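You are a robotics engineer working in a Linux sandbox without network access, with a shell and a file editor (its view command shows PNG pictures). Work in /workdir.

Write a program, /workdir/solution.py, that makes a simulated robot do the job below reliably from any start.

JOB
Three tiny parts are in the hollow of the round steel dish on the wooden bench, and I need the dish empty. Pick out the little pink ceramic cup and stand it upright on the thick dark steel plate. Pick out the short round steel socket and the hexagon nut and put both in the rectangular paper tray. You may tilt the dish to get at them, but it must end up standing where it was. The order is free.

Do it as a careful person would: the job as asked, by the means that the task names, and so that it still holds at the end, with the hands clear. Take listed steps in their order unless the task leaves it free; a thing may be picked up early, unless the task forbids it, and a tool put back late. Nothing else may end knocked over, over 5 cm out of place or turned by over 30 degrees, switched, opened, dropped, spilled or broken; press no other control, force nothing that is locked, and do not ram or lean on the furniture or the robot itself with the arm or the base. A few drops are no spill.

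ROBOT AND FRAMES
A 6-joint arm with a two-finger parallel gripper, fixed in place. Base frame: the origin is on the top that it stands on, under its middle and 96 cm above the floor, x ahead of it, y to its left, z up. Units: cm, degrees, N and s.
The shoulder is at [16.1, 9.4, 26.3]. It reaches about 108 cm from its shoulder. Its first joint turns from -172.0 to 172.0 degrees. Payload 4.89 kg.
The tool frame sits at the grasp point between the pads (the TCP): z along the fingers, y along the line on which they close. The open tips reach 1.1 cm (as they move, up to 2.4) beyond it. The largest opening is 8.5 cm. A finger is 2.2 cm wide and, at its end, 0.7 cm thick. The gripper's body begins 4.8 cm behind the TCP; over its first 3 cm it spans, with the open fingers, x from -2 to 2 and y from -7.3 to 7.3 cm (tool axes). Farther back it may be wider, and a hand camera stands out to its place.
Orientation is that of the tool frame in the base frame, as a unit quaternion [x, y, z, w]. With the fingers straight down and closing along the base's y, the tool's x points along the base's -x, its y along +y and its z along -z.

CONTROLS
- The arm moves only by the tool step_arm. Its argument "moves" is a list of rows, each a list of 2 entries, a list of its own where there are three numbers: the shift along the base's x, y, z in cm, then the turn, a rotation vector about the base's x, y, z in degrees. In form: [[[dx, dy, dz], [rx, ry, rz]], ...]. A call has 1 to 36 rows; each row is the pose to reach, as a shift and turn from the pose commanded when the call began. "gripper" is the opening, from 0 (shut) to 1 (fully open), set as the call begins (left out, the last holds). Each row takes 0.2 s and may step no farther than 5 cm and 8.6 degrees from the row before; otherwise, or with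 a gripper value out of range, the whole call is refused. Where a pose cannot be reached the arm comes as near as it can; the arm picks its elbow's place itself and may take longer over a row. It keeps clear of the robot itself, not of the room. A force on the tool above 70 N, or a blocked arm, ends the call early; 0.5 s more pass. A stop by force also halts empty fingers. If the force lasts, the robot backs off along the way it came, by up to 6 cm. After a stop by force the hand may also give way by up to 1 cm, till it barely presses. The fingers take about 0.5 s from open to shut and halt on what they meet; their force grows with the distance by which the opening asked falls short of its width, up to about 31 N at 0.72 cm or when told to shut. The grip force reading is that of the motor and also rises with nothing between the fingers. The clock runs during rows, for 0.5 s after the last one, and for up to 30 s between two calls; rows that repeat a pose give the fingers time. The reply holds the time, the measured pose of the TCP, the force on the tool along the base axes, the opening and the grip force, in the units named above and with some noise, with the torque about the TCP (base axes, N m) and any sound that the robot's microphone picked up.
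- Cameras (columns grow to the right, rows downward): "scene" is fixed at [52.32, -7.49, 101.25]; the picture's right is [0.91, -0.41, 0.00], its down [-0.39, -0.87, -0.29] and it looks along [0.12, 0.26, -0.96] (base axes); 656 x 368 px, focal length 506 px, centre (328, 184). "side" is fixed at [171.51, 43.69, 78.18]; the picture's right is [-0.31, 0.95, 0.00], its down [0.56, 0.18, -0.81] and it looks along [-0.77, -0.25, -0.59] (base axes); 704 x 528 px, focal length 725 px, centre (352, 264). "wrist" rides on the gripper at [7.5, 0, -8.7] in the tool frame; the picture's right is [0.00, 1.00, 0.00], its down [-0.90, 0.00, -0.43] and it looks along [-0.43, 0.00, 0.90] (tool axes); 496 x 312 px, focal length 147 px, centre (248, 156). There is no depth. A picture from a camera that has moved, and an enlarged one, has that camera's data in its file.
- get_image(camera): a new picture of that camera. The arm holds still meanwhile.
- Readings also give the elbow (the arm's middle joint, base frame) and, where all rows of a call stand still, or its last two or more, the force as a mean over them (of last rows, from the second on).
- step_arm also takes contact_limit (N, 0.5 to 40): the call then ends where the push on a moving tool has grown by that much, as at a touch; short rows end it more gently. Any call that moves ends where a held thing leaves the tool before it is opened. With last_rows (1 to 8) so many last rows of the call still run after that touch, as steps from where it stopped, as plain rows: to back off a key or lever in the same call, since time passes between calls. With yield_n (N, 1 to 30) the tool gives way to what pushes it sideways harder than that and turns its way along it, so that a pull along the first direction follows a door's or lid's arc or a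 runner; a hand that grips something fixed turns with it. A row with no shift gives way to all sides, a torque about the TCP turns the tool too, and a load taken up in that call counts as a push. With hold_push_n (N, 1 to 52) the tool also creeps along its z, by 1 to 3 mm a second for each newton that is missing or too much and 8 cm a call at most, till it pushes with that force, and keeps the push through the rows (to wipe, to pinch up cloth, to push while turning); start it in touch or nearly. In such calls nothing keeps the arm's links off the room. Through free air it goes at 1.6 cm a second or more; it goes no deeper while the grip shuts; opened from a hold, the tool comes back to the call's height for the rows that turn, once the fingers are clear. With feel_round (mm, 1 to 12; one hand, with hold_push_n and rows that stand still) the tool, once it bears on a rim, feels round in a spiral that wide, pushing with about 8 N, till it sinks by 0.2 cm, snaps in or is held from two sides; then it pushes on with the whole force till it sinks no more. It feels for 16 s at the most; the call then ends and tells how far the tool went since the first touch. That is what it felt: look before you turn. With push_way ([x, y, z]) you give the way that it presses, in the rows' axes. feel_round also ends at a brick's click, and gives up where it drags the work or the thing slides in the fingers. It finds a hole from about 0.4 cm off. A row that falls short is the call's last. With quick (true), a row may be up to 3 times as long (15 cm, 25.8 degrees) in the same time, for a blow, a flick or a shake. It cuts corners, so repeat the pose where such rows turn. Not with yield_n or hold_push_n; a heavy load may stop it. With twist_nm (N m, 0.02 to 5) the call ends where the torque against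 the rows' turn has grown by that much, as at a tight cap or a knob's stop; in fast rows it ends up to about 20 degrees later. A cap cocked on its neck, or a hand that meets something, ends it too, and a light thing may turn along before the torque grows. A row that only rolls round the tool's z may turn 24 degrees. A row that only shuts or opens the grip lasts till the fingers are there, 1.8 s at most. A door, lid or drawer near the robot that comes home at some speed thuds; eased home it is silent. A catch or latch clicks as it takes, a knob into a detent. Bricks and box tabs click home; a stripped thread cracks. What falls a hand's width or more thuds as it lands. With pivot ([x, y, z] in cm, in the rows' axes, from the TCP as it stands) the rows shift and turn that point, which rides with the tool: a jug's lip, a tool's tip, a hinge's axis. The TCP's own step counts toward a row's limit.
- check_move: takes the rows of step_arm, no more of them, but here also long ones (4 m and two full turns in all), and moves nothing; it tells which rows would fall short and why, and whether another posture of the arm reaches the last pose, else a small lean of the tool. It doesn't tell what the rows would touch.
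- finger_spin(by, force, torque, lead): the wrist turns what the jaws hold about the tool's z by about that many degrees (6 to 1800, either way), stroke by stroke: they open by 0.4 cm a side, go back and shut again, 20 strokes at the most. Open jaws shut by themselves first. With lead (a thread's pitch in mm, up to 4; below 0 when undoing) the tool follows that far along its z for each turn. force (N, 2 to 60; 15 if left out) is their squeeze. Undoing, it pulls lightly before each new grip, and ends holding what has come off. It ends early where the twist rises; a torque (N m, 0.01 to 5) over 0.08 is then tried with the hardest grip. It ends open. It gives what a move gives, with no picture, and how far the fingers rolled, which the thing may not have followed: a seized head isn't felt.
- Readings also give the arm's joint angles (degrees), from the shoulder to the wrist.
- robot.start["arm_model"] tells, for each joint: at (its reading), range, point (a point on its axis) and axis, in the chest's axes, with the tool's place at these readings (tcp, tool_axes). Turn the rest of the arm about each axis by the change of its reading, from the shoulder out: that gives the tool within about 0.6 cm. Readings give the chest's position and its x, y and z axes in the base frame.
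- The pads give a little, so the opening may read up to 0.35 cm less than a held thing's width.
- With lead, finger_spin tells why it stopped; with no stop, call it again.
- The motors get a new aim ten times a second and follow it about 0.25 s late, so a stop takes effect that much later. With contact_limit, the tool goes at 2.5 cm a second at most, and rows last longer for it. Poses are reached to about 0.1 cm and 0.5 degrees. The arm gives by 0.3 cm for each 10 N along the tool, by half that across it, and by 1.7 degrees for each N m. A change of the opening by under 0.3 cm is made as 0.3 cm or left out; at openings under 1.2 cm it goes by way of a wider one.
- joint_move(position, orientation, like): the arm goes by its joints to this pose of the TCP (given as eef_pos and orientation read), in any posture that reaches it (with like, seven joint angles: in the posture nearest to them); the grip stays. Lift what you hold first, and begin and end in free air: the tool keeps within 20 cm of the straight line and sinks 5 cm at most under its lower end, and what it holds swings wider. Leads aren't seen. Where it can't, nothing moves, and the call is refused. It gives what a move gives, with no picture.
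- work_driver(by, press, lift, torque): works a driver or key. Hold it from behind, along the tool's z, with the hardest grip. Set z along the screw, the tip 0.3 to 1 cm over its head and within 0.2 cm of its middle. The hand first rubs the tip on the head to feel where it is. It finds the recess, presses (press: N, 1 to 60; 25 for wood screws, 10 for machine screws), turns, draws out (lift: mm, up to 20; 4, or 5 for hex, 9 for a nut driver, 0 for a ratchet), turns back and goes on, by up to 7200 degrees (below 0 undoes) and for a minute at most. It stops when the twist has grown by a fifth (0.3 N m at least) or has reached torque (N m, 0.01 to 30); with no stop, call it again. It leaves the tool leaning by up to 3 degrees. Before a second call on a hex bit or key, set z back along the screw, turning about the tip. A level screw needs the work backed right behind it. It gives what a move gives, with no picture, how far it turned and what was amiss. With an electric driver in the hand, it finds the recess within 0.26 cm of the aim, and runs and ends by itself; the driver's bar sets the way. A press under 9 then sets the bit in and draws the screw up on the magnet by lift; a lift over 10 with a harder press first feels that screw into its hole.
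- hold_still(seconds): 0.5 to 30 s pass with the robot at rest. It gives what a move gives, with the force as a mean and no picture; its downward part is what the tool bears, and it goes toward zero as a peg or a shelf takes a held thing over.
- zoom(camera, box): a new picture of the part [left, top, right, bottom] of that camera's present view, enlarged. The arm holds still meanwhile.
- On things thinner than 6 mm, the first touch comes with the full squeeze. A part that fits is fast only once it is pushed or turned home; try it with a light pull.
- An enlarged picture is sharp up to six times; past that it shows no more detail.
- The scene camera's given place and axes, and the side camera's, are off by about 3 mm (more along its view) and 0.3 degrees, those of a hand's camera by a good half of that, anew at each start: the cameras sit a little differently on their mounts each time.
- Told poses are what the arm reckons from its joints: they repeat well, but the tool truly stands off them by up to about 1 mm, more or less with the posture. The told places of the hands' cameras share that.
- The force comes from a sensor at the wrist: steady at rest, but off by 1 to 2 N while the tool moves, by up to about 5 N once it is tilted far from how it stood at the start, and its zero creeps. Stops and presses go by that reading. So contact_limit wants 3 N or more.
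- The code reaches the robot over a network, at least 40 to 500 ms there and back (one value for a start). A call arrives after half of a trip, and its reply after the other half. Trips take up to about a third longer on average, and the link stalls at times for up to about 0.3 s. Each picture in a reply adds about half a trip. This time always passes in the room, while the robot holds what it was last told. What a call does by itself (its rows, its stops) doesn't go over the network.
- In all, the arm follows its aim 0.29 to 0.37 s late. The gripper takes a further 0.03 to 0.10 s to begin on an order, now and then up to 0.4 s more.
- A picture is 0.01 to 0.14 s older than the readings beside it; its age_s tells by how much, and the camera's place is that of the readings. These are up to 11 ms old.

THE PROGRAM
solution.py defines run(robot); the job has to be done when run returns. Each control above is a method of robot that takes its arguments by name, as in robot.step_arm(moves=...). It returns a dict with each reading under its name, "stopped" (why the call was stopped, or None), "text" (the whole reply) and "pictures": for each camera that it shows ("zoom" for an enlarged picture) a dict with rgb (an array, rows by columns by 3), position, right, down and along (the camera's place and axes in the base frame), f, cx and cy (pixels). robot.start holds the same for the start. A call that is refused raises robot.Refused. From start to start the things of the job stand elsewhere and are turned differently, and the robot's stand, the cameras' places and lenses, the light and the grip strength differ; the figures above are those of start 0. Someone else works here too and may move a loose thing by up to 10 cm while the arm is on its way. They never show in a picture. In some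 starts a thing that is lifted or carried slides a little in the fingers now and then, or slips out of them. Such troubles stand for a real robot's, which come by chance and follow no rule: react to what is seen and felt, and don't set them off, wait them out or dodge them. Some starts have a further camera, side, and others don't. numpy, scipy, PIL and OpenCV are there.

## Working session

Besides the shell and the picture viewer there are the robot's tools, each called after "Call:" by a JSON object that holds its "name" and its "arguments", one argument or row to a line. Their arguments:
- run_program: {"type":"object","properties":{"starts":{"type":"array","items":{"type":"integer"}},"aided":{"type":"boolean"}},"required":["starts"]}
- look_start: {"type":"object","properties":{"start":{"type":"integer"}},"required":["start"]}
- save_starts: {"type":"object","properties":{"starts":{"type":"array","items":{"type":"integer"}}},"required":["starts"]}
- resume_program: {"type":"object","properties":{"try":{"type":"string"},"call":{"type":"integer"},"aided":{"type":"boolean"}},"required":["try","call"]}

Start 0 reads:
time: 0.0
eef_pos: [36.47, -13.23, 20.1]
orientation: [0.0, 1.0, 0.0, 0.0]
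force: [0.0, 0.0, 0.0]
torque: [0.0, 0.0, 0.0]
grip_width: 8.52
grip_force: 0.0
joint angles: [-47.2, -15.5, 0.0, 141.3, 125.8, 90.0, -47.2]
elbow: [-1.21, 8.79, 67.29]
chest position: [-0.0, -0.0, 26.31]
chest axes: [[1.0, 0.0, 0.0], [0.0, 1.0, 0.0], [0.0, 0.0, 1.0]]
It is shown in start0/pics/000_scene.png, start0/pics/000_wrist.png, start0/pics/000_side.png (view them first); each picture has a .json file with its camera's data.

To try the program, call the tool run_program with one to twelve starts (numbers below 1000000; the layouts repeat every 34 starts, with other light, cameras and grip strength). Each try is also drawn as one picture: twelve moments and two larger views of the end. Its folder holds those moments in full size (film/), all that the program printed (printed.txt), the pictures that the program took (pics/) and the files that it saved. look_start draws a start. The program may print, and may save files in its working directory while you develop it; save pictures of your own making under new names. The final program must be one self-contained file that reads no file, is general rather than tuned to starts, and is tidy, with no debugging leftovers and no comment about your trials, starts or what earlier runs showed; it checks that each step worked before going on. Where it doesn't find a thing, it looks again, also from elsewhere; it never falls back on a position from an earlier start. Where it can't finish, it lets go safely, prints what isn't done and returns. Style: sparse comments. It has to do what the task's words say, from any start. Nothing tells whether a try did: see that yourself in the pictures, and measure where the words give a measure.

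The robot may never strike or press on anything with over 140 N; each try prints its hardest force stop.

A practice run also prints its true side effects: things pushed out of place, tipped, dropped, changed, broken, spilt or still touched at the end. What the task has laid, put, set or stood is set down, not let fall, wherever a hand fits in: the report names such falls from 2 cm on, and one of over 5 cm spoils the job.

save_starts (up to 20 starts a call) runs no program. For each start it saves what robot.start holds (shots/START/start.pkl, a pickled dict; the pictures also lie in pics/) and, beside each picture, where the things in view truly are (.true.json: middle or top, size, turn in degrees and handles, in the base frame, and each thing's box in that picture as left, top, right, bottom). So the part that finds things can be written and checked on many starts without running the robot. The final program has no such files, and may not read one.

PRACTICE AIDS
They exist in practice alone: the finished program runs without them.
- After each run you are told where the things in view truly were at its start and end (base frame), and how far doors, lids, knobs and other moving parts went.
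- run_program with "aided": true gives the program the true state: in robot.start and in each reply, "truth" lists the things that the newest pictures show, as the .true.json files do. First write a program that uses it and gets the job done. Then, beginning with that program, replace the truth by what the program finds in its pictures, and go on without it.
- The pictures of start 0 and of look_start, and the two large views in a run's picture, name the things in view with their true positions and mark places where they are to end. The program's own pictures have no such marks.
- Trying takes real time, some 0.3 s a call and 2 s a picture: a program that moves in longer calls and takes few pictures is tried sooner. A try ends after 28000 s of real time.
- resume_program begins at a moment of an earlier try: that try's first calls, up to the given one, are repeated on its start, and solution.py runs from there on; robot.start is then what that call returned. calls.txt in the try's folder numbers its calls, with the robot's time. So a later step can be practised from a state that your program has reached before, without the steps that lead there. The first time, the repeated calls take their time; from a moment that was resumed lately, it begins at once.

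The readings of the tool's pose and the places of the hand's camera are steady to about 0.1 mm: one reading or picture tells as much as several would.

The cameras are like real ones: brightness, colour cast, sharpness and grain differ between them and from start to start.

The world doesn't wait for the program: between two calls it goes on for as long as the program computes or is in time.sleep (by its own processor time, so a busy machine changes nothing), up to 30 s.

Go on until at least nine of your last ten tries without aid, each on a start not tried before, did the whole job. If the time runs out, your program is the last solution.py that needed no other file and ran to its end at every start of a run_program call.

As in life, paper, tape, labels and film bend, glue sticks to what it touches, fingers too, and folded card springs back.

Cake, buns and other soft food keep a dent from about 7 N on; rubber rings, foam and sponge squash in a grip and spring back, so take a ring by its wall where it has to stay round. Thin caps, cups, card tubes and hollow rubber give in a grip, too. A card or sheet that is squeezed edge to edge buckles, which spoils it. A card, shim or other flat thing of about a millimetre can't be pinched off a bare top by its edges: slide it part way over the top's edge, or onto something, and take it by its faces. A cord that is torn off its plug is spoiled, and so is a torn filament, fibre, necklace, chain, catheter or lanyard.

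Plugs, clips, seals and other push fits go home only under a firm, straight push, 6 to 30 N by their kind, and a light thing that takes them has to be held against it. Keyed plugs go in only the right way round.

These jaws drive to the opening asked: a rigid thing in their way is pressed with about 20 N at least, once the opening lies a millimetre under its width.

```bash
cd /workdir; ls -laR . | head -50; cat start0/pics/*.json; nproc; free -g; python3 -c "import sys, numpy, scipy, cv2, PIL; print(sys.version, numpy.__version__, scipy.__version__, cv2.__version__, PIL.__version__)"; pip list 2>/dev/null
```

```text
.:
total 16
drwxr-xr-x  4 agent agent 4096 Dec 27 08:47 .
drwxr-xr-x 22 root  root  4096 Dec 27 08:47 ..
drwxr-xr-x  2 agent agent 4096 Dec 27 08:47 pics
drwxr-xr-x  3 agent agent 4096 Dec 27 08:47 start0

./pics:
total 8
drwxr-xr-x 2 agent agent 4096 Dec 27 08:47 .
drwxr-xr-x 4 agent agent 4096 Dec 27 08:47 ..

./start0:
total 12
drwxr-xr-x 3 agent agent 4096 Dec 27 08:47 .
drwxr-xr-x 4 agent agent 4096 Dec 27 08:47 ..
drwxr-xr-x 2 agent agent 4096 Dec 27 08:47 pics

./start0/pics:
total 996
drwxr-xr-x 2 agent agent   4096 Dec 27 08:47 .
drwxr-xr-x 3 agent agent   4096 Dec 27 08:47 ..
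-rw-r--r-- 1 agent agent    195 Jan  1  1970 000_scene.json
-rw-r--r-- 1 agent agent 364248 Jan  1  1970 000_scene.png
-rw-r--r-- 1 agent agent    195 Jan  1  1970 000_side.json
-rw-r--r-- 1 agent agent 453394 Jan  1  1970 000_side.png
-rw-r--r-- 1 agent agent    186 Jan  1  1970 000_wrist.json
-rw-r--r-- 1 agent agent 179614 Jan  1  1970 000_wrist.png
{"position": [52.32, -7.49, 101.25], "right": [0.9117, -0.4109, 0.0], "down": [-0.3936, -0.8734, -0.2868], "along": [0.1178, 0.2615, -0.958], "f": 505.5, "cx": 328.0, "cy": 184.0, "age_s": 0.032}{"position": [171.51, 43.69, 78.18], "right": [-0.3061, 0.952, 0.0], "down": [0.5619, 0.1807, -0.8072], "along": [-0.7685, -0.2471, -0.5903], "f": 725.3, "cx": 352.0, "cy": 264.0, "age_s": 0.038}{"position": [28.99, -13.21, 28.82], "right": [-0.0002, 1.0, 0.0004], "down": [0.9029, 0.0, 0.43], "along": [0.43, 0.0004, -0.9029], "f": 146.6, "cx": 248.0, "cy": 156.0, "age_s": 0.051}2
               total        used        free      shared  buff/cache   available
Mem:               3           0           3           0           0           3
Swap:              0           0           0
3.13.15 (main, Aug  5 2026, 12:25:43) [GCC 15.3.0] 2.3.5 1.16.1 4.12.0 12.3.0
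```

View /workdir/start0/pics/000_scene.png

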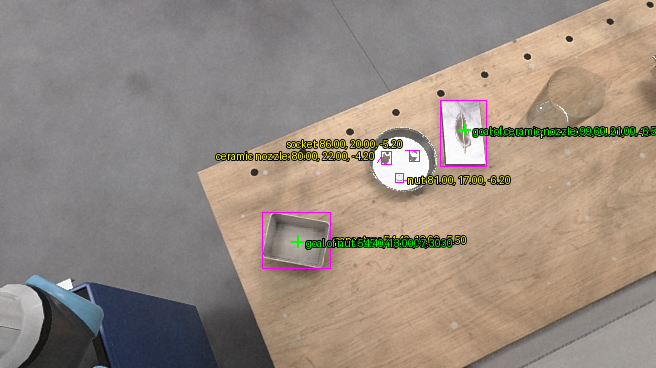

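View /workdir/start0/pics/000_wrist.png

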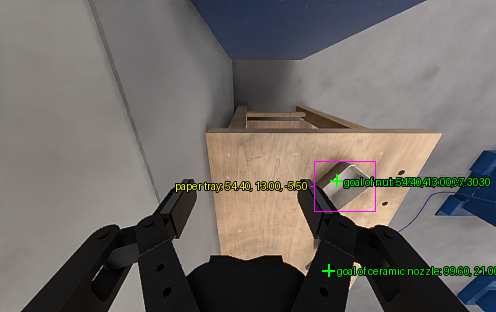

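View /workdir/start0/pics/000_side.png

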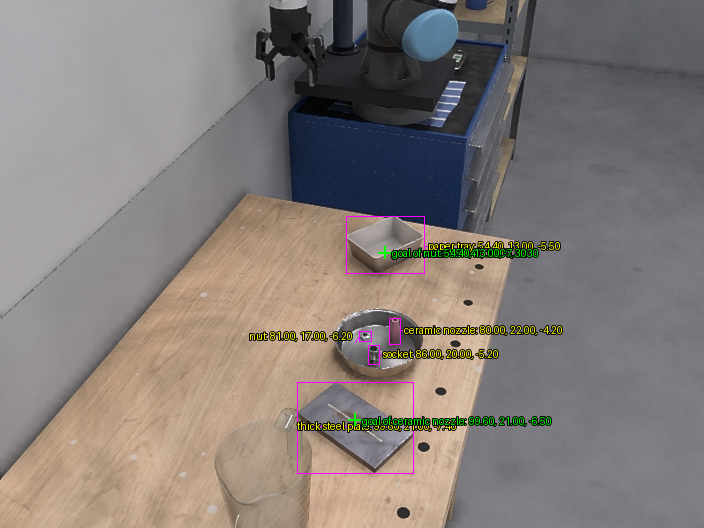

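Call:
{"name": "save_starts", "arguments": {
  "starts": [0,1,2,3,4,5,6,7,8,9,10,11,12,13,14,15,16,17,18,19]
}}

```text
shots/0: start.pkl, pics/000_scene.true.json, pics/000_wrist.true.json, pics/000_side.true.json
shots/1: start.pkl, pics/000_scene.true.json, pics/000_wrist.true.json, pics/000_side.true.json
shots/2: start.pkl, pics/000_scene.true.json, pics/000_wrist.true.json, pics/000_side.true.json
shots/3: start.pkl, pics/000_scene.true.json, pics/000_wrist.true.json, pics/000_side.true.json
shots/4: start.pkl, pics/000_scene.true.json, pics/000_wrist.true.json, pics/000_side.true.json
shots/5: start.pkl, pics/000_scene.true.json, pics/000_wrist.true.json, pics/000_side.true.json
shots/6: start.pkl, pics/000_scene.true.json, pics/000_wrist.true.json, pics/000_side.true.json
shots/7: start.pkl, pics/000_scene.true.json, pics/000_wrist.true.json, pics/000_side.true.json
shots/8: start.pkl, pics/000_scene.true.json, pics/000_wrist.true.json, pics/000_side.true.json
shots/9: start.pkl, pics/000_scene.true.json, pics/000_wrist.true.json, pics/000_side.true.json
shots/10: start.pkl, pics/000_scene.true.json, pics/000_wrist.true.json, pics/000_side.true.json
shots/11: start.pkl, pics/000_scene.true.json, pics/000_wrist.true.json, pics/000_side.true.json
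shots/12: start.pkl, pics/000_scene.true.json, pics/000_wrist.true.json, pics/000_side.true.json
shots/13: start.pkl, pics/000_scene.true.json, pics/000_wrist.true.json, pics/000_side.true.json
shots/14: start.pkl, pics/000_scene.true.json, pics/000_wrist.true.json, pics/000_side.true.json
shots/15: start.pkl, pics/000_scene.true.json, pics/000_wrist.true.json, pics/000_side.true.json
shots/16: start.pkl, pics/000_scene.true.json, pics/000_wrist.true.json, pics/000_side.true.json
shots/17: start.pkl, pics/000_scene.true.json, pics/000_wrist.true.json, pics/000_side.true.json
shots/18: start.pkl, pics/000_scene.true.json, pics/000_wrist.true.json, pics/000_side.true.json
shots/19: start.pkl, pics/000_scene.true.json, pics/000_wrist.true.json, pics/000_side.true.json
```

```bash
cd /workdir; ls -R shots/0; cat shots/0/pics/000_scene.true.json; echo; cat shots/0/pics/000_side.true.json; echo; python3 -c "
import pickle
s=pickle.load(open('shots/0/start.pkl','rb'))
for k,v in s.items():
    if k=='pictures':
        for c,p in v.items(): print(c,{a:(b if a!='rgb' else (b.shape,b.dtype)) for a,b in p.items()})
    else: print(k,repr(v))
"
```

```text
shots/0:
pics
start.pkl

shots/0/pics:
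000_scene.json
000_scene.png
000_scene.true.json
000_side.json
000_side.png
000_side.true.json
000_wrist.json
000_wrist.png
000_wrist.true.json
{"time_s": 0.0, "things": [{"name": "ceramic nozzle", "centre": [80.0, 22.0, -4.2], "size": [1.8, 1.8, 4.7], "yaw": 0.0, "tilt": 0, "foot_top_z": [-6.6, -1.9], "box": [381, 151, 391, 164]}, {"name": "thick steel plate", "centre": [99.6, 21.0, -7.4], "size": [16.0, 9.0, 1.2], "yaw": -114.0, "tilt": 0, "foot_top_z": [-8.0, -6.8], "box": [440, 100, 486, 166]}, {"name": "socket", "centre": [86.0, 20.0, -5.2], "size": [1.9, 1.8, 2.8], "yaw": 0.0, "tilt": 0, "foot_top_z": [-6.6, -3.8], "box": [409, 150, 419, 161]}, {"name": "paper tray", "centre": [54.4, 13.0, -5.5], "size": [13.0, 10.0, 5.0], "yaw": -35.0, "tilt": 0, "foot_top_z": [-8.0, -3.0], "box": [262, 212, 330, 268]}, {"name": "nut", "centre": [81.0, 17.0, -6.2], "size": [1.9, 1.6, 0.8], "yaw": 0.0, "tilt": 0, "foot_top_z": [-6.6, -5.8], "box": [395, 173, 403, 182]}]}
{"time_s": 0.0, "things": [{"name": "ceramic nozzle", "centre": [80.0, 22.0, -4.2], "size": [1.8, 1.8, 4.7], "yaw": 0.0, "tilt": 0, "foot_top_z": [-6.6, -1.9], "box": [389, 318, 400, 344]}, {"name": "thick steel plate", "centre": [99.6, 21.0, -7.4], "size": [16.0, 9.0, 1.2], "yaw": -114.0, "tilt": 0, "foot_top_z": [-8.0, -6.8], "box": [297, 382, 413, 473]}, {"name": "socket", "centre": [86.0, 20.0, -5.2], "size": [1.9, 1.8, 2.8], "yaw": 0.0, "tilt": 0, "foot_top_z": [-6.6, -3.8], "box": [368, 345, 379, 364]}, {"name": "paper tray", "centre": [54.4, 13.0, -5.5], "size": [13.0, 10.0, 5.0], "yaw": -35.0, "tilt": 0, "foot_top_z": [-8.0, -3.0], "box": [346, 216, 424, 273]}, {"name": "nut", "centre": [81.0, 17.0, -6.2], "size": [1.9, 1.6, 0.8], "yaw": 0.0, "tilt": 0, "foot_top_z": [-6.6, -5.8], "box": [359, 331, 371, 341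]}]}
stopped None
text 'time: 0.0\neef_pos: [36.47, -13.23, 20.1]\norientation: [0.0, 1.0, 0.0, 0.0]\nforce: [0.0, 0.0, 0.0]\ntorque: [0.0, 0.0, 0.0]\ngrip_width: 8.52\ngrip_force: 0.0\njoint angles: [-47.2, -15.5, 0.0, 141.3, 125.8, 90.0, -47.2]\nelbow: [-1.21, 8.79, 67.29]\nchest position: [-0.0, -0.0, 26.31]\nchest axes: [[1.0, 0.0, 0.0], [0.0, 1.0, 0.0], [0.0, 0.0, 1.0]]'
time 0.0
eef_pos [36.47, -13.23, 20.1]
orientation [0.0, 1.0, 0.0, 0.0]
force [0.0, 0.0, 0.0]
torque [0.0, 0.0, 0.0]
grip_width 8.52
grip_force 0.0
joint angles [-47.2, -15.5, 0.0, 141.3, 125.8, 90.0, -47.2]
elbow [-1.21, 8.79, 67.29]
chest position [-0.0, -0.0, 26.31]
chest axes [[1.0, 0.0, 0.0], [0.0, 1.0, 0.0], [0.0, 0.0, 1.0]]
scene {'position': array([ 52.32,  -7.49, 101.25]), 'right': array([ 0.9117, -0.4109,  0.    ]), 'down': array([-0.3936, -0.8734, -0.2868]), 'along': array([ 0.1178,  0.2615, -0.958 ]), 'f': 505.5, 'cx': 328.0, 'cy': 184.0, 'age_s': 0.032, 'rgb': ((368, 656, 3), dtype('uint8'))}
wrist {'position': array([ 28.99, -13.21,  28.82]), 'right': array([-2.e-04,  1.e+00,  4.e-04]), 'down': array([0.9029, 0.    , 0.43  ]), 'along': array([ 4.300e-01,  4.000e-04, -9.029e-01]), 'f': 146.6, 'cx': 248.0, 'cy': 156.0, 'age_s': 0.051, 'rgb': ((312, 496, 3), dtype('uint8'))}
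side {'position': array([171.51,  43.69,  78.18]), 'right': array([-0.3061,  0.952 ,  0.    ]), 'down': array([ 0.5619,  0.1807, -0.8072]), 'along': array([-0.7685, -0.2471, -0.5903]), 'f': 725.3, 'cx': 352.0, 'cy': 264.0, 'age_s': 0.038, 'rgb': ((528, 704, 3), dtype('uint8'))}
arm_model {'at': [-47.24, -15.54, 0.0, 141.35, 125.8, 90.02, -47.21], 'range': [[-170.0, 170.0], [-95.0, 112.0], [0.0, 0.0], [2.0, 164.0], [-66.0, 273.0], [-170.0, 170.0], [-175.0, 175.0]], 'point': [[6.0, 0.0, 0.0], [16.13, 9.37, 0.0], [16.13, 9.37, 0.0], [-1.22, 8.83, 40.95], [20.37, -14.51, 18.01], [29.69, -5.88, 18.01], [36.48, -13.22, 8.01]], 'axis': [[0.0, 0.0, 1.0], [0.7342, 0.679, 0.0], [0.0, 0.0, 0.0], [0.7342, 0.679, 0.0], [-0.7342, -0.679, 0.0], [-0.679, 0.7342, 0.0002], [-0.0005, -0.0001, -1.0]], 'slides': [False, False, False, False, False, False, False], 'tcp': [36.47, -13.23, -6.19], 'tool_axes': [[-1.0, 0.0004, 0.0005], [0.0004, 1.0, -0.0001], [-0.0005, -0.0001, -1.0]]}
```

Call:
{"name": "save_starts", "arguments": {
  "starts": [20,21,22,23,24,25,26,27,28,29,30,31,32,33,34,35,36,37,38,39]
}}

```text
shots/20: start.pkl, pics/000_scene.true.json, pics/000_wrist.true.json, pics/000_side.true.json
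shots/21: start.pkl, pics/000_scene.true.json, pics/000_wrist.true.json, pics/000_side.true.json
shots/22: start.pkl, pics/000_scene.true.json, pics/000_wrist.true.json, pics/000_side.true.json
shots/23: start.pkl, pics/000_scene.true.json, pics/000_wrist.true.json, pics/000_side.true.json
shots/24: start.pkl, pics/000_scene.true.json, pics/000_wrist.true.json, pics/000_side.true.json
shots/25: start.pkl, pics/000_scene.true.json, pics/000_wrist.true.json, pics/000_side.true.json
shots/26: start.pkl, pics/000_scene.true.json, pics/000_wrist.true.json, pics/000_side.true.json
start 27: the simulator could not run this start; take another
shots/28: start.pkl, pics/000_scene.true.json, pics/000_wrist.true.json, pics/000_side.true.json
shots/29: start.pkl, pics/000_scene.true.json, pics/000_wrist.true.json, pics/000_side.true.json
shots/30: start.pkl, pics/000_scene.true.json, pics/000_wrist.true.json, pics/000_side.true.json
shots/31: start.pkl, pics/000_scene.true.json, pics/000_wrist.true.json, pics/000_side.true.json
shots/32: start.pkl, pics/000_scene.true.json, pics/000_wrist.true.json, pics/000_side.true.json
start 33: the simulator could not run this start; take another
shots/34: start.pkl, pics/000_scene.true.json, pics/000_wrist.true.json, pics/000_side.true.json
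shots/35: start.pkl, pics/000_scene.true.json, pics/000_wrist.true.json, pics/000_side.true.json
shots/36: start.pkl, pics/000_scene.true.json, pics/000_wrist.true.json, pics/000_side.true.json
shots/37: start.pkl, pics/000_scene.true.json, pics/000_wrist.true.json, pics/000_side.true.json
shots/38: start.pkl, pics/000_scene.true.json, pics/000_wrist.true.json, pics/000_side.true.json
shots/39: start.pkl, pics/000_scene.true.json, pics/000_wrist.true.json, pics/000_side.true.json
```

```bash
cd /workdir; cat > summ.py <<'E'
import pickle,json,glob,os
import numpy as np
for i in sorted(int(x) for x in os.listdir('shots')):
    s=pickle.load(open(f'shots/{i}/start.pkl','rb'))
    T={}
    for f in glob.glob(f'shots/{i}/pics/*.true.json'):
        for t in json.load(open(f))['things']: T[t['name']]=t
    print(i,list(s['pictures']),s['eef_pos'],s['orientation'],s['chest position'],s['joint angles'])
    for c,p in s['pictures'].items(): print('    cam',c,p['position'],p['along'],p['f'],p['rgb'].shape)
    for n,t in sorted(T.items()): print('   ',n,t['centre'],t['size'],t['yaw'],t['tilt'],t['foot_top_z'])
E
python3 summ.py | head -250
```

```text
0 ['scene', 'wrist', 'side'] [36.47, -13.23, 20.1] [0.0, 1.0, 0.0, 0.0] [-0.0, -0.0, 26.31] [-47.2, -15.5, 0.0, 141.3, 125.8, 90.0, -47.2]
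    cam scene [ 52.32  -7.49 101.25] [ 0.1178  0.2615 -0.958 ] 505.5 (368, 656, 3)
    cam wrist [ 28.99 -13.21  28.82] [ 4.300e-01  4.000e-04 -9.029e-01] 146.6 (312, 496, 3)
    cam side [171.51  43.69  78.18] [-0.7685 -0.2471 -0.5903] 725.3 (528, 704, 3)
    ceramic nozzle [80.0, 22.0, -4.2] [1.8, 1.8, 4.7] 0.0 0 [-6.6, -1.9]
    nut [81.0, 17.0, -6.2] [1.9, 1.6, 0.8] 0.0 0 [-6.6, -5.8]
    paper tray [54.4, 13.0, -5.5] [13.0, 10.0, 5.0] -35.0 0 [-8.0, -3.0]
    socket [86.0, 20.0, -5.2] [1.9, 1.8, 2.8] 0.0 0 [-6.6, -3.8]
    thick steel plate [99.6, 21.0, -7.4] [16.0, 9.0, 1.2] -114.0 0 [-8.0, -6.8]
1 ['scene', 'wrist', 'side'] [56.08, 6.46, 22.36] [0.0, 1.0, 0.0, 0.0] [-0.0, 0.0, 26.31] [-8.0, 8.3, 0.0, 115.5, 123.8, 90.0, -8.0]
    cam scene [79.03 29.53 90.3 ] [-0.1222 -0.2526 -0.9598] 505.5 (368, 656, 3)
    cam wrist [48.56  6.44 31.09] [ 4.299e-01  6.000e-04 -9.029e-01] 146.6 (312, 496, 3)
    cam side [72.27 79.98 50.89] [-0.0135 -0.8684 -0.4957] 725.3 (528, 704, 3)
    ceramic nozzle [72.0, 25.7, -4.2] [1.8, 1.8, 4.7] 0.0 0 [-6.6, -1.9]
    nut [73.0, 20.7, -6.2] [1.9, 1.6, 0.8] 0.0 0 [-6.6, -5.8]
    paper tray [65.6, -2.4, -5.5] [13.0, 10.0, 5.0] -128.0 0 [-8.0, -3.0]
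    socket [78.0, 23.7, -5.2] [1.9, 1.8, 2.8] 0.0 0 [-6.6, -3.8]
    steel parts dish [75.0, 23.7, -5.9] [15.0, 14.6, 4.2] 0.0 0 [-8.0, -3.8]
    thick steel plate [94.1, 5.3, -7.4] [16.0, 9.0, 1.2] -163.0 0 [-8.0, -6.8]
2 ['scene', 'wrist', 'side'] [43.63, 0.23, 24.31] [0.0, 1.0, 0.0, 0.0] [0.0, 0.01, 26.31] [-20.5, -12.2, 0.0, 131.7, 119.6, 90.0, -20.5]
    cam scene [ 98.03  30.66 131.67] [-0.2186 -0.1358 -0.9663] 478.9 (368, 656, 3)
    cam wrist [36.1   0.25 33.04] [ 0.4293 -0.0011 -0.9032] 146.6 (312, 496, 3)
    cam side [102.66  64.29  77.66] [-0.3215 -0.5529 -0.7687] 644.6 (528, 704, 3)
    ceramic nozzle [85.1, 17.0, -4.2] [1.8, 1.8, 4.7] 0.0 0 [-6.6, -1.9]
    nut [86.1, 12.0, -6.2] [1.9, 1.6, 0.8] 0.0 0 [-6.6, -5.8]
    paper tray [54.6, 18.4, -5.5] [13.0, 10.0, 5.0] -139.0 0 [-8.0, -3.0]
    socket [91.1, 15.0, -5.2] [1.9, 1.8, 2.8] 0.0 0 [-6.6, -3.8]
    thick steel plate [105.4, 12.6, -7.4] [16.0, 9.0, 1.2] -93.0 0 [-8.0, -6.8]
3 ['scene', 'wrist', 'side'] [49.23, -12.22, 27.87] [0.0, 1.0, 0.0, 0.0] [-0.01, 0.0, 26.31] [-33.1, -3.5, 0.0, 118.7, 115.1, 90.0, -33.2]
    cam scene [68.91 29.77 99.57] [-0.0137 -0.3116 -0.9501] 505.5 (368, 656, 3)
    cam wrist [ 41.69 -12.22  36.6 ] [ 0.4317  0.0013 -0.902 ] 146.6 (312, 496, 3)
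    cam side [94.43 74.04 63.  ] [-0.2087 -0.7675 -0.6061] 659.3 (528, 704, 3)
    ceramic nozzle [72.0, 3.8, -4.2] [1.8, 1.8, 4.7] 0.0 0 [-6.6, -1.9]
    nut [73.0, -1.2, -6.2] [1.9, 1.6, 0.8] 0.0 0 [-6.6, -5.8]
    paper tray [55.5, -11.4, -5.5] [13.0, 10.0, 5.0] -17.0 0 [-8.0, -3.0]
    socket [78.0, 1.8, -5.2] [1.9, 1.8, 2.8] 0.0 0 [-6.6, -3.8]
    thick steel plate [102.5, 11.9, -7.4] [16.0, 9.0, 1.2] 18.0 0 [-8.0, -6.8]
4 ['scene', 'wrist', 'side'] [61.4, 1.44, 24.05] [0.0, 1.0, 0.0, 0.0] [-0.01, 0.0, 26.31] [-12.5, 13.2, 0.0, 106.5, 119.7, 90.0, -12.5]
    cam scene [ 76.76 -12.46 110.18] [ 0.0067  0.0976 -0.9952] 505.5 (368, 656, 3)
    cam wrist [53.89  1.43 32.79] [ 4.307e-01 -8.000e-04 -9.025e-01] 146.6 (312, 496, 3)
    cam side [37.14 76.32 64.89] [ 0.3128 -0.7955 -0.519 ] 547.6 (528, 704, 3)
    ceramic nozzle [72.0, 0.3, -4.2] [1.8, 1.8, 4.7] 0.0 0 [-6.6, -1.9]
    nut [73.0, -4.7, -6.2] [1.9, 1.6, 0.8] 0.0 0 [-6.6, -5.8]
    paper tray [49.0, -14.0, -5.5] [13.0, 10.0, 5.0] 157.0 0 [-8.0, -3.0]
    socket [78.0, -1.7, -5.2] [1.9, 1.8, 2.8] 0.0 0 [-6.6, -3.8]
    steel parts dish [75.0, -1.7, -5.9] [15.0, 14.6, 4.2] 0.0 0 [-8.0, -3.8]
    thick steel plate [109.6, 11.5, -7.4] [16.0, 9.0, 1.2] 40.0 0 [-8.0, -6.8]
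5 ['scene', 'wrist', 'side'] [61.53, 21.97, 15.55] [0.0, 1.0, 0.0, 0.0] [-0.01, 0.0, 26.3] [8.6, 25.1, 0.0, 104.6, 129.7, 90.0, 8.6]
    cam scene [ 91.79  -2.4  100.74] [-0.2128  0.1259 -0.9689] 505.5 (368, 656, 3)
    cam wrist [54.02 21.98 24.26] [ 4.311e-01 -2.000e-04 -9.024e-01] 146.6 (312, 496, 3)
    cam side [145.07 -10.83  68.45] [-0.7126  0.2666 -0.649 ] 725.3 (528, 704, 3)
    ceramic nozzle [77.0, 15.7, -4.2] [1.8, 1.8, 4.7] 0.0 0 [-6.6, -1.9]
    nut [78.0, 10.7, -6.2] [1.9, 1.6, 0.8] 0.0 0 [-6.6, -5.8]
    paper tray [68.9, -9.7, -5.5] [13.0, 10.0, 5.0] 50.0 0 [-8.0, -3.0]
    socket [83.0, 13.7, -5.2] [1.9, 1.8, 2.8] 0.0 0 [-6.6, -3.8]
    steel parts dish [80.0, 13.7, -5.9] [15.0, 14.6, 4.2] 0.0 0 [-8.0, -3.8]
    thick steel plate [100.6, 28.8, -7.4] [16.0, 9.0, 1.2] -50.0 0 [-8.0, -6.8]
6 ['scene', 'wrist', 'side'] [49.51, -13.61, 27.86] [0.0, 1.0, 0.0, 0.001] [-0.01, 0.01, 26.29] [-34.4, -2.6, 0.0, 117.8, 115.3, 90.0, -34.5]
    cam scene [ 75.86  28.43 100.28] [-0.0585 -0.2978 -0.9528] 505.5 (368, 656, 3)
    cam wrist [ 41.99 -13.59  36.56] [ 4.305e-01  5.000e-04 -9.025e-01] 146.6 (312, 496, 3)
    cam side [150.21 -11.94 112.05] [-0.5832  0.1163 -0.8039] 667.4 (528, 704, 3)
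    ceramic nozzle [91.0, 12.0, -4.2] [1.8, 1.8, 4.7] 0.0 0 [-6.6, -1.9]
    nut [92.0, 7.0, -6.2] [1.9, 1.6, 0.8] 0.0 0 [-6.6, -5.8]
    paper tray [55.0, 0.9, -5.5] [13.0, 10.0, 5.0] -98.0 0 [-8.0, -3.0]
    socket [97.0, 10.0, -5.2] [1.9, 1.8, 2.8] 0.0 0 [-6.6, -3.8]
    thick steel plate [109.4, 7.7, -7.4] [16.0, 9.0, 1.2] -92.0 0 [-8.0, -6.8]
7 ['scene', 'wrist', 'side'] [75.98, 18.52, 15.45] [0.0, 1.0, -0.001, 0.0] [-0.01, -0.01, 26.3] [4.2, 39.6, 0.0, 80.0, 119.6, 90.1, 4.2]
    cam scene [91.29 -4.04 93.14] [-0.3213  0.1685 -0.9319] 501.1 (368, 656, 3)
    cam wrist [68.51 18.55 24.18] [ 0.43   -0.0015 -0.9028] 146.6 (312, 496, 3)
    cam side [102.23  64.87  66.63] [-0.3809 -0.603  -0.7009] 554.3 (528, 704, 3)
    ceramic nozzle [77.0, 4.6, -4.2] [1.8, 1.8, 4.7] 0.0 0 [-6.6, -1.9]
    nut [78.0, -0.4, -6.2] [1.9, 1.6, 0.8] 0.0 0 [-6.6, -5.8]
    paper tray [57.4, -1.5, -5.5] [13.0, 10.0, 5.0] -37.0 0 [-8.0, -3.0]
    socket [83.0, 2.6, -5.2] [1.9, 1.8, 2.8] 0.0 0 [-6.6, -3.8]
    steel parts dish [80.0, 2.6, -5.9] [15.0, 14.6, 4.2] 0.0 0 [-8.0, -3.8]
    thick steel plate [89.5, 21.7, -7.4] [16.0, 9.0, 1.2] 170.0 0 [-8.0, -6.8]
8 ['scene', 'wrist', 'side'] [52.39, 12.03, 23.84] [0.001, 1.0, -0.001, -0.001] [0.0, 0.02, 26.29] [-1.7, 3.7, 0.0, 118.1, 121.8, 90.1, -1.6]
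    cam scene [ 59.6   -8.15 100.9 ] [ 0.1219  0.256  -0.959 ] 505.5 (368, 656, 3)
    cam wrist [44.89 12.05 32.54] [ 0.4301 -0.0015 -0.9027] 146.6 (312, 496, 3)
    cam side [136.74  39.04  71.34] [-0.6387 -0.2124 -0.7396] 487.9 (528, 704, 3)
    ceramic nozzle [72.0, 17.0, -4.2] [1.8, 1.8, 4.7] 0.0 0 [-6.6, -1.9]
    nut [73.0, 12.0, -6.2] [1.9, 1.6, 0.8] 0.0 0 [-6.6, -5.8]
    paper tray [51.0, 7.3, -5.5] [13.0, 10.0, 5.0] -98.0 0 [-8.0, -3.0]
    socket [78.0, 15.0, -5.2] [1.9, 1.8, 2.8] 0.0 0 [-6.6, -3.8]
    steel parts dish [75.0, 15.0, -5.9] [15.0, 14.6, 4.2] 0.0 0 [-8.0, -3.8]
    thick steel plate [100.5, 27.0, -7.4] [16.0, 9.0, 1.2] 141.0 0 [-8.0, -6.8]
9 ['scene', 'wrist', 'side'] [57.47, -7.85, 21.97] [0.0, 1.0, 0.0, 0.0] [0.0, 0.01, 26.3] [-23.6, 10.6, 0.0, 113.4, 124.0, 90.0, -23.6]
    cam scene [ 63.27  23.4  108.2 ] [ 0.0306 -0.199  -0.9795] 503.4 (368, 656, 3)
    cam wrist [49.97 -7.84 30.69] [ 4.308e-01 -8.000e-04 -9.025e-01] 146.6 (312, 496, 3)
    cam side [106.96  66.28  79.6 ] [-0.3107 -0.5879 -0.7469] 555.5 (528, 704, 3)
    ceramic nozzle [82.3, 12.0, -4.2] [1.8, 1.8, 4.7] 0.0 0 [-6.6, -1.9]
    nut [83.3, 7.0, -6.2] [1.9, 1.6, 0.8] 0.0 0 [-6.6, -5.8]
    paper tray [47.9, -5.2, -5.5] [13.0, 10.0, 5.0] 126.0 0 [-8.0, -3.0]
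    socket [88.3, 10.0, -5.2] [1.9, 1.8, 2.8] 0.0 0 [-6.6, -3.8]
    steel parts dish [85.3, 10.0, -5.9] [15.0, 14.6, 4.2] 0.0 0 [-8.0, -3.8]
    thick steel plate [109.5, 18.1, -7.4] [16.0, 9.0, 1.2] -177.0 0 [-8.0, -6.8]
10 ['scene', 'wrist', 'side'] [44.38, 11.47, 28.06] [0.0, 1.0, 0.0, 0.001] [-0.01, 0.0, 26.31] [-2.9, -11.1, 0.0, 124.8, 113.8, 90.0, -2.9]
    cam scene [ 51.16  -2.98 101.37] [-0.1681 -0.0321 -0.9852] 489.7 (368, 656, 3)
    cam wrist [36.87 11.48 36.77] [ 4.311e-01  3.000e-04 -9.023e-01] 146.6 (312, 496, 3)
    cam side [102.3    8.36  69.97] [-0.7172 -0.2173 -0.6621] 704.3 (528, 704, 3)
    ceramic nozzle [41.4, -10.3, 3.8] [1.8, 1.8, 4.7] -45.0 0 [1.4, 6.1]
    nut [38.6, -14.6, 1.8] [1.9, 1.6, 0.8] -45.0 0 [1.4, 2.2]
    paper tray [37.3, 7.7, 2.5] [13.0, 10.0, 5.0] -100.0 0 [0.0, 5.0]
    socket [44.3, -16.0, 2.8] [1.9, 1.8, 2.8] -45.0 0 [1.4, 4.2]
    steel parts dish [42.1, -13.8, 2.1] [15.0, 14.6, 4.2] -45.0 0 [0.0, 4.2]
    thick steel plate [56.8, -25.2, 0.6] [16.0, 9.0, 1.2] -124.0 0 [0.0, 1.2]
11 ['scene', 'wrist', 'side'] [45.92, -11.82, 24.37] [0.0, 1.0, 0.0, 0.0] [-0.0, -0.01, 26.31] [-35.3, -5.8, 0.0, 126.5, 120.7, 90.0, -35.3]
    cam scene [ 72.19  19.93 102.6 ] [-0.0516 -0.1126 -0.9923] 404.1 (368, 656, 3)
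    cam wrist [ 38.42 -11.81  33.08] [ 4.314e-01  2.000e-04 -9.021e-01] 146.6 (312, 496, 3)
    cam side [ 80.9   93.19 106.23] [-0.0826 -0.6386 -0.7651] 725.3 (528, 704, 3)
    ceramic nozzle [85.7, 22.0, -4.2] [1.8, 1.8, 4.7] 0.0 0 [-6.6, -1.9]
    nut [86.7, 17.0, -6.2] [1.9, 1.6, 0.8] 0.0 0 [-6.6, -5.8]
    paper tray [57.3, 5.5, -5.5] [13.0, 10.0, 5.0] 166.0 0 [-8.0, -3.0]
    socket [91.7, 20.0, -5.2] [1.9, 1.8, 2.8] 0.0 0 [-6.6, -3.8]
    thick steel plate [102.6, 22.9, -7.4] [16.0, 9.0, 1.2] 94.0 0 [-8.0, -6.8]
12 ['scene', 'wrist', 'side'] [53.58, -15.29, 32.06] [0.0, 1.0, -0.001, 0.0] [0.01, 0.01, 26.31] [-33.3, 1.3, 0.0, 107.3, 108.7, 90.1, -33.3]
    cam scene [ 36.63 -49.88  94.17] [-0.0421  0.4469 -0.8936] 505.5 (368, 656, 3)
    cam wrist [ 46.08 -15.26  40.81] [ 0.4307 -0.0018 -0.9025] 146.6 (312, 496, 3)
    cam side [68.15 39.5  70.71] [-0.3631 -0.6887 -0.6276] 725.3 (528, 704, 3)
    ceramic nozzle [42.9, -11.8, 3.8] [1.8, 1.8, 4.7] -45.0 0 [1.4, 6.1]
    measuring jug [65.3, -43.2, 7.3] [17.3, 12.0, 14.5] 135.0 0 [0.0, 14.5]
    nut [40.1, -16.0, 1.8] [1.9, 1.6, 0.8] -45.0 0 [1.4, 2.2]
    paper tray [29.3, -25.0, 2.5] [13.0, 10.0, 5.0] 20.0 0 [0.0, 5.0]
    socket [45.8, -17.4, 2.8] [1.9, 1.8, 2.8] -45.0 0 [1.4, 4.2]
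    steel parts dish [43.6, -15.3, 2.1] [15.0, 14.6, 4.2] -45.0 0 [0.0, 4.2]
    thick steel plate [60.2, -20.1, 0.6] [16.0, 9.0, 1.2] -144.0 0 [0.0, 1.2]
13 ['scene', 'wrist', 'side'] [49.16, -11.95, 27.38] [0.0, 1.0, 0.0, 0.0] [0.01, 0.02, 26.31] [-32.9, -3.4, 0.0, 119.3, 115.9, 90.0, -32.9]
    cam scene [ 55.87  23.71 101.48] [ 0.0823 -0.0934 -0.9922] 505.5 (368, 656, 3)
    cam wrist [ 41.63 -11.95  36.08] [ 4.291e-01  5.000e-04 -9.032e-01] 146.6 (312, 496, 3)
    cam side [67.91 88.94 60.98] [-0.0054 -0.7977 -0.6031] 680.6 (528, 704, 3)
    ceramic nozzle [78.6, 22.0, -4.2] [1.8, 1.8, 4.7] 0.0 0 [-6.6, -1.9]
    nut [79.6, 17.0, -6.2] [1.9, 1.6, 0.8] 0.0 0 [-6.6, -5.8]
    paper tray [55.2, 12.1, -5.5] [13.0, 10.0, 5.0] 121.0 0 [-8.0, -3.0]
    socket [84.6, 20.0, -5.2] [1.9, 1.8, 2.8] 0.0 0 [-6.6, -3.8]
    thick steel plate [96.0, 27.6, -7.4] [16.0, 9.0, 1.2] 99.0 0 [-8.0, -6.8]
14 ['scene', 'wrist', 'side'] [52.09, -4.0, 36.7] [0.0, 1.0, 0.0, 0.0] [-0.08, -0.01, 26.29] [-21.8, -5.5, 0.0, 106.8, 101.3, 90.0, -21.7]
    cam scene [ 16.69 -33.76 108.05] [ 0.0377  0.1138 -0.9928] 505.3 (368, 656, 3)
    cam wrist [44.62 -3.99 45.41] [ 4.325e-01 -2.000e-04 -9.017e-01] 146.6 (312, 496, 3)
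    cam side [ -7.55 -88.92  66.76] [ 0.3741  0.7254 -0.5778] 612.8 (528, 704, 3)
    ceramic nozzle [21.9, -26.4, 3.8] [1.8, 1.8, 4.7] -90.0 0 [1.4, 6.1]
    nut [16.9, -27.4, 1.8] [1.9, 1.6, 0.8] -90.0 0 [1.4, 2.2]
    paper tray [31.7, 1.1, 2.5] [13.0, 10.0, 5.0] -180.0 0 [0.0, 5.0]
    socket [19.9, -32.4, 2.8] [1.9, 1.8, 2.8] -90.0 0 [1.4, 4.2]
    thick steel plate [31.1, -50.4, 0.6] [16.0, 9.0, 1.2] 67.0 0 [0.0, 1.2]
15 ['scene', 'wrist', 'side'] [49.78, 25.46, 18.47] [0.0, 1.0, 0.0, -0.001] [0.01, -0.0, 26.3] [14.8, 12.0, 0.0, 118.0, 129.9, 90.0, 14.9]
    cam scene [87.19 41.74 90.06] [-0.19   -0.2914 -0.9375] 505.5 (368, 656, 3)
    cam wrist [42.27 25.49 27.21] [ 4.299e-01  1.000e-04 -9.028e-01] 146.6 (312, 496, 3)
    cam side [129.86  -9.42  57.01] [-0.75    0.288  -0.5955] 598.3 (528, 704, 3)
    ceramic nozzle [72.0, 27.0, -4.2] [1.8, 1.8, 4.7] 0.0 0 [-6.6, -1.9]
    nut [73.0, 22.0, -6.2] [1.9, 1.6, 0.8] 0.0 0 [-6.6, -5.8]
    paper tray [49.7, 15.4, -5.5] [13.0, 10.0, 5.0] 42.0 0 [-8.0, -3.0]
    socket [78.0, 25.0, -5.2] [1.9, 1.8, 2.8] 0.0 0 [-6.6, -3.8]
    steel parts dish [75.0, 25.0, -5.9] [15.0, 14.6, 4.2] 0.0 0 [-8.0, -3.8]
    thick steel plate [93.6, 15.4, -7.4] [16.0, 9.0, 1.2] 88.0 0 [-8.0, -6.8]
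16 ['scene', 'wrist', 'side'] [34.4, 39.73, 27.74] [-0.001, 1.0, 0.0, 0.0] [0.0, -0.01, 26.3] [38.5, 2.1, 0.0, 113.3, 115.5, 90.0, 38.5]
    cam scene [75.77 53.29 95.16] [-0.1285 -0.3732 -0.9188] 495.7 (368, 656, 3)
    cam wrist [26.88 39.72 36.48] [ 0.4303  0.0011 -0.9027] 146.6 (312, 496, 3)
    cam side [132.93  15.14  72.54] [-0.6686  0.0601 -0.7411] 479.7 (528, 704, 3)
    ceramic nozzle [81.2, 22.0, -4.2] [1.8, 1.8, 4.7] 0.0 0 [-6.6, -1.9]
    nut [82.2, 17.0, -6.2] [1.9, 1.6, 0.8] 0.0 0 [-6.6, -5.8]
    paper tray [53.2, 13.4, -5.5] [13.0, 10.0, 5.0] 21.0 0 [-8.0, -3.0]
    socket [87.2, 20.0, -5.2] [1.9, 1.8, 2.8] 0.0 0 [-6.6, -3.8]
    thick steel plate [102.8, 21.5, -7.4] [16.0, 9.0, 1.2] -88.0 0 [-8.0, -6.8]
17 ['scene', 'wrist', 'side'] [50.85, 9.12, 22.74] [0.0, 1.0, 0.0, 0.0] [-0.0, -0.0, 26.29] [-5.5, 1.6, 0.0, 122.2, 123.8, 90.0, -5.5]
    cam scene [78.17 36.19 98.1 ] [-0.0023 -0.3824 -0.924 ] 505.5 (368, 656, 3)
    cam wrist [43.34  9.1  31.46] [ 4.297e-01  3.000e-04 -9.029e-01] 146.6 (312, 496, 3)
    cam side [150.73   2.78  57.93] [-0.8049  0.0175 -0.5931] 532.9 (528, 704, 3)
    ceramic nozzle [72.0, -2.5, -4.2] [1.8, 1.8, 4.7] 0.0 0 [-6.6, -1.9]
    nut [73.0, -7.5, -6.2] [1.9, 1.6, 0.8] 0.0 0 [-6.6, -5.8]
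    paper tray [50.8, -11.9, -5.5] [13.0, 10.0, 5.0] 127.0 0 [-8.0, -3.0]
    socket [78.0, -4.5, -5.2] [1.9, 1.8, 2.8] 0.0 0 [-6.6, -3.8]
    steel parts dish [75.0, -4.5, -5.9] [15.0, 14.6, 4.2] 0.0 0 [-8.0, -3.8]
    thick steel plate [105.1, 9.8, -7.4] [16.0, 9.0, 1.2] 96.0 0 [-8.0, -6.8]
18 ['scene', 'wrist', 'side'] [12.76, 5.62, 35.31] [-0.169, 0.928, -0.219, -0.248] [0.01, 0.0, 26.3] [13.2, -41.2, 0.0, 129.4, 56.2, 113.0, -0.8]
    cam scene [ 31.86  -7.34 111.84] [ 0.083  -0.1253 -0.9886] 505.5 (368, 656, 3)
    cam wrist [ 9.94  8.36 46.13] [ 0.0046 -0.3537 -0.9354] 146.6 (312, 496, 3)
    cam side [108.34 -61.1   63.9 ] [-0.6582  0.5413 -0.5232] 661.2 (528, 704, 3)
    ceramic nozzle [61.2, -17.0, 3.8] [1.8, 1.8, 4.7] -180.0 0 [1.4, 6.1]
    measuring jug [23.3, -10.6, 7.3] [17.3, 12.0, 14.5] 0.0 0 [0.0, 14.5]
    nut [60.2, -12.0, 1.8] [1.9, 1.6, 0.8] -180.0 0 [1.4, 2.2]
    paper tray [78.5, -15.0, 2.5] [13.0, 10.0, 5.0] -28.0 0 [0.0, 5.0]
    socket [55.2, -15.0, 2.8] [1.9, 1.8, 2.8] -180.0 0 [1.4, 4.2]
    thick steel plate [19.4, -27.6, 0.6] [16.0, 9.0, 1.2] -161.0 0 [0.0, 1.2]
19 ['scene', 'wrist', 'side'] [44.7, 5.15, 22.72] [0.0, 1.0, 0.001, -0.001] [0.0, 0.01, 26.3] [-12.5, -8.3, 0.0, 131.4, 123.1, 89.9, -12.5]
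    cam scene [89.83 -0.92 97.15] [-0.2489  0.1267 -0.9602] 505.5 (368, 656, 3)
    cam wrist [37.22  5.19 31.43] [ 0.4288  0.0012 -0.9034] 146.6 (312, 496, 3)
    cam side [39.93 59.04 78.65] [ 0.3447 -0.5854 -0.7338] 647.2 (528, 704, 3)
    ceramic nozzle [72.0, 15.6, -4.2] [1.8, 1.8, 4.7] 0.0 0 [-6.6, -1.9]
    nut [73.0, 10.6, -6.2] [1.9, 1.6, 0.8] 0.0 0 [-6.6, -5.8]
    paper tray [65.0, -6.0, -5.5] [13.0, 10.0, 5.0] 155.0 0 [-8.0, -3.0]
    socket [78.0, 13.6, -5.2] [1.9, 1.8, 2.8] 0.0 0 [-6.6, -3.8]
    steel parts dish [75.0, 13.6, -5.9] [15.0, 14.6, 4.2] 0.0 0 [-8.0, -3.8]
    thick steel plate [95.1, 27.5, -7.4] [16.0, 9.0, 1.2] -23.0 0 [-8.0, -6.8]
20 ['scene', 'wrist', 'side'] [53.43, 22.36, 18.69] [0.0, 1.0, 0.0, 0.0] [0.01, 0.0, 26.29] [10.5, 14.0, 0.0, 115.0, 129.0, 90.0, 10.5]
    cam scene [66.1 35.8 97.5] [-0.0749 -0.1524 -0.9855] 505.5 (368, 656, 3)
    cam wrist [45.94 22.38 27.41] [ 0.4296  0.001  -0.9031] 146.6 (312, 496, 3)
    cam side [14.02 70.42 68.19] [ 0.4525 -0.5953 -0.664 ] 725.3 (528, 704, 3)
    ceramic nozzle [76.7, 22.0, -4.2] [1.8, 1.8, 4.7] 0.0 0 [-6.6, -1.9]
    nut [77.7, 17.0, -6.2] [1.9, 1.6, 0.8] 0.0 0 [-6.6, -5.8]
    paper tray [46.7, 28.8, -5.5] [13.0, 10.0, 5.0] 108.0 0 [-8.0, -3.0]
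    socket [82.7, 20.0, -5.2] [1.9, 1.8, 2.8] 0.0 0 [-6.6, -3.8]
    steel parts dish [79.7, 20.0, -5.9] [15.0, 14.6, 4.2] 0.0 0 [-8.0, -3.8]
    thick steel plate [93.8, 20.0, -7.4] [16.0, 9.0, 1.2] -90.0 0 [-8.0, -6.8]
21 ['scene', 'wrist', 'side'] [44.1, 17.47, 18.56] [0.0, 1.0, 0.0, 0.0] [-0.0, -0.0, 26.3] [6.0, 0.5, 0.0, 131.1, 131.6, 90.0, 6.0]
    cam scene [92.03 31.15 99.15] [-0.1955 -0.1229 -0.973 ] 313.5 (368, 656, 3)
    cam wrist [36.59 17.47 27.28] [ 0.4299 -0.001  -0.9029] 146.6 (312, 496, 3)
    cam side [65.73 93.5  57.35] [ 0.1505 -0.8393 -0.5224] 655.4 (528, 704, 3)
    ceramic nozzle [77.2, 22.0, -4.2] [1.8, 1.8, 4.7] 0.0 0 [-6.6, -1.9]
    nut [78.2, 17.0, -6.2] [1.9, 1.6, 0.8] 0.0 0 [-6.6, -5.8]
    paper tray [72.0, 1.4, -5.5] [13.0, 10.0, 5.0] 94.0 0 [-8.0, -3.0]
    socket [83.2, 20.0, -5.2] [1.9, 1.8, 2.8] 0.0 0 [-6.6, -3.8]
    steel parts dish [80.2, 20.0, -5.9] [15.0, 14.6, 4.2] 0.0 0 [-8.0, -3.8]
    thick steel plate [103.6, 31.4, -7.4] [16.0, 9.0, 1.2] -39.0 0 [-8.0, -6.8]
22 ['scene', 'wrist', 'side'] [58.64, -1.96, 28.09] [0.0, 1.0, 0.0, 0.0] [0.01, -0.01, 26.28] [-16.9, 7.1, 0.0, 107.3, 114.3, 90.0, -16.9]
    cam scene [67.21 48.01 94.54] [ 0.028  -0.31   -0.9503] 505.5 (368, 656, 3)
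    cam wrist [51.11 -1.95 36.84] [ 0.4297 -0.001  -0.903 ] 146.6 (312, 496, 3)
    cam side [132.94   9.02  77.7 ] [-0.6282  0.1075 -0.7706] 538.5 (528, 704, 3)
    ceramic nozzle [72.0, 16.7, -4.2] [1.8, 1.8, 4.7] 0.0 0 [-6.6, -1.9]
    nut [73.0, 11.7, -6.2] [1.9, 1.6, 0.8] 0.0 0 [-6.6, -5.8]
    paper tray [63.3, 29.8, -5.5] [13.0, 10.0, 5.0] 172.0 0 [-8.0, -3.0]
    socket [78.0, 14.7, -5.2] [1.9, 1.8, 2.8] 0.0 0 [-6.6, -3.8]
    steel parts dish [75.0, 14.7, -5.9] [15.0, 14.6, 4.2] 0.0 0 [-8.0, -3.8]
    thick steel plate [100.4, 27.8, -7.4] [16.0, 9.0, 1.2] -42.0 0 [-8.0, -6.8]
23 ['scene', 'wrist', 'side'] [27.19, -41.17, 27.64] [-0.001, 1.0, 0.0, 0.0] [0.01, 0.0, 26.29] [-79.6, -1.4, 0.0, 117.0, 115.5, 90.0, -79.7]
    cam scene [ 41.53  -3.07 104.07] [-0.061  -0.1242 -0.9904] 505.5 (368, 656, 3)
    cam wrist [ 19.66 -41.18  36.37] [ 4.313e-01  2.000e-04 -9.022e-01] 146.6 (312, 496, 3)
    cam side [ 72.99 -82.91 106.11] [-0.3507  0.5479 -0.7595] 725.3 (528, 704, 3)
    bench grinder plug [45.1, -78.0, 22.0] [3.6, 4.0, 4.3] 135.0 90 [20.0, 24.0]
    ceramic nozzle [43.4, -12.2, 3.8] [1.8, 1.8, 4.7] -45.0 0 [1.4, 6.1]
    measuring jug [65.7, -43.6, 7.3] [17.3, 12.0, 14.5] 135.0 0 [0.0, 14.5]
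    nut [40.5, -16.5, 1.8] [1.9, 1.6, 0.8] -45.0 0 [1.4, 2.2]
    paper tray [30.6, 10.5, 2.5] [13.0, 10.0, 5.0] 120.0 0 [0.0, 5.0]
    socket [46.2, -17.9, 2.8] [1.9, 1.8, 2.8] -45.0 0 [1.4, 4.2]
    steel parts dish [44.1, -15.8, 2.1] [15.0, 14.6, 4.2] -45.0 0 [0.0, 4.2]
    thick steel plate [45.5, -37.2, 0.6] [16.0, 9.0, 1.2] -151.0 0 [0.0, 1.2]
24 ['scene', 'wrist', 'side'] [36.66, -12.63, 20.93] [0.0, 1.0, 0.0, -0.001] [0.01, -0.0, 26.3] [-46.2, -16.6, 0.0, 140.5, 123.9, 90.0, -46.2]
    cam scene [42.65 36.46 99.99] [ 0.1683 -0.3382 -0.9259] 505.5 (368, 656, 3)
    cam wrist [ 29.18 -12.63  29.64] [ 0.4296  0.0012 -0.9031] 146.6 (312, 496, 3)
    cam side [136.34  37.47  58.97] [-0.7427 -0.2612 -0.6166] 501.6 (528, 704, 3)
    ceramic nozzle [72.0, 13.2, -4.2] [1.8, 1.8, 4.7] 0.0 0 [-6.6, -1.9]
    nut [73.0, 8.2, -6.2] [1.9, 1.6, 0.8] 0.0 0 [-6.6, -5.8]
    paper tray [46.2, -7.2, -5.5] [13.0, 10.0, 5.0] -74.0 0 [-8.0, -3.0]
    socket [78.0, 11.2, -5.2] [1.9, 1.8, 2.8] 0.0 0 [-6.6, -3.8]
    thick steel plate [93.6, 26.2, -7.4] [16.0, 9.0, 1.2] -87.0 0 [-8.0, -6.8]
25 ['scene', 'wrist', 'side'] [39.5, 19.36, 26.6] [0.0, 1.0, 0.0, 0.0] [0.02, -0.01, 26.28] [9.8, -12.2, 0.0, 128.0, 115.8, 90.0, 9.8]
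    cam scene [92.13 38.53 90.47] [-0.2293 -0.2643 -0.9368] 481.2 (368, 656, 3)
    cam wrist [31.99 19.4  35.32] [ 0.4313 -0.0011 -0.9022] 146.6 (312, 496, 3)
    cam side [60.77 88.72 53.92] [ 0.0605 -0.8473 -0.5277] 660.5 (528, 704, 3)
    ceramic nozzle [79.1, 17.0, -4.2] [1.8, 1.8, 4.7] 0.0 0 [-6.6, -1.9]
    nut [80.1, 12.0, -6.2] [1.9, 1.6, 0.8] 0.0 0 [-6.6, -5.8]Traceback (most recent call last):
  File "/workdir/summ.py", line 10, in <module>
    for n,t in sorted(T.items()): print('   ',n,t['centre'],t['size'],t['yaw'],t['tilt'],t['foot_top_z'])
                                                            ~^^^^^^^^
KeyError: 'size'
```

```bash
cd /workdir; mkdir -p tmp; cat > sheet.py <<'E'
import sys,cv2,numpy as np,os
def sheet(files,out,cols,scale=1.0,labels=None):
    ims=[]
    for k,f in enumerate(files):
        im=cv2.imread(f) if isinstance(f,str) else f
        im=cv2.resize(im,None,fx=scale,fy=scale,interpolation=cv2.INTER_AREA if scale<1 else cv2.INTER_CUBIC)
        im=np.ascontiguousarray(im)
        if labels: cv2.putText(im,str(labels[k]),(4,16),0,0.55,(0,255,255),2)
        ims.append(im)
    h=max(i.shape[0] for i in ims); w=max(i.shape[1] for i in ims)
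    rows=(len(ims)+cols-1)//cols
    S=np.zeros((rows*h,cols*w,3),np.uint8)
    for k,im in enumerate(ims):
        S[k//cols*h:k//cols*h+im.shape[0],k%cols*w:k%cols*w+im.shape[1]]=im
    cv2.imwrite(out,S)
if __name__=='__main__':
    cam=sys.argv[1]; ids=sys.argv[2].split(',')
    sheet([f'shots/{i}/pics/000_{cam}.png' for i in ids],'tmp/s.png',int(sys.argv[3]),float(sys.argv[4]),ids)
E
python3 sheet.py scene 1,2,3,4,5,6,7,8,9,10,11,12 3 1.0; cp tmp/s.png tmp/s1.png; python3 sheet.py scene 13,14,15,16,17,18,19,20,21,22,23,24 3 1.0; cp tmp/s.png tmp/s2.png;  python3 sheet.py scene 25,26,28,29,30,31,32,34,35,36,37,38 3 1.0; cp tmp/s.png tmp/s3.png
```

```text
(no output)
```

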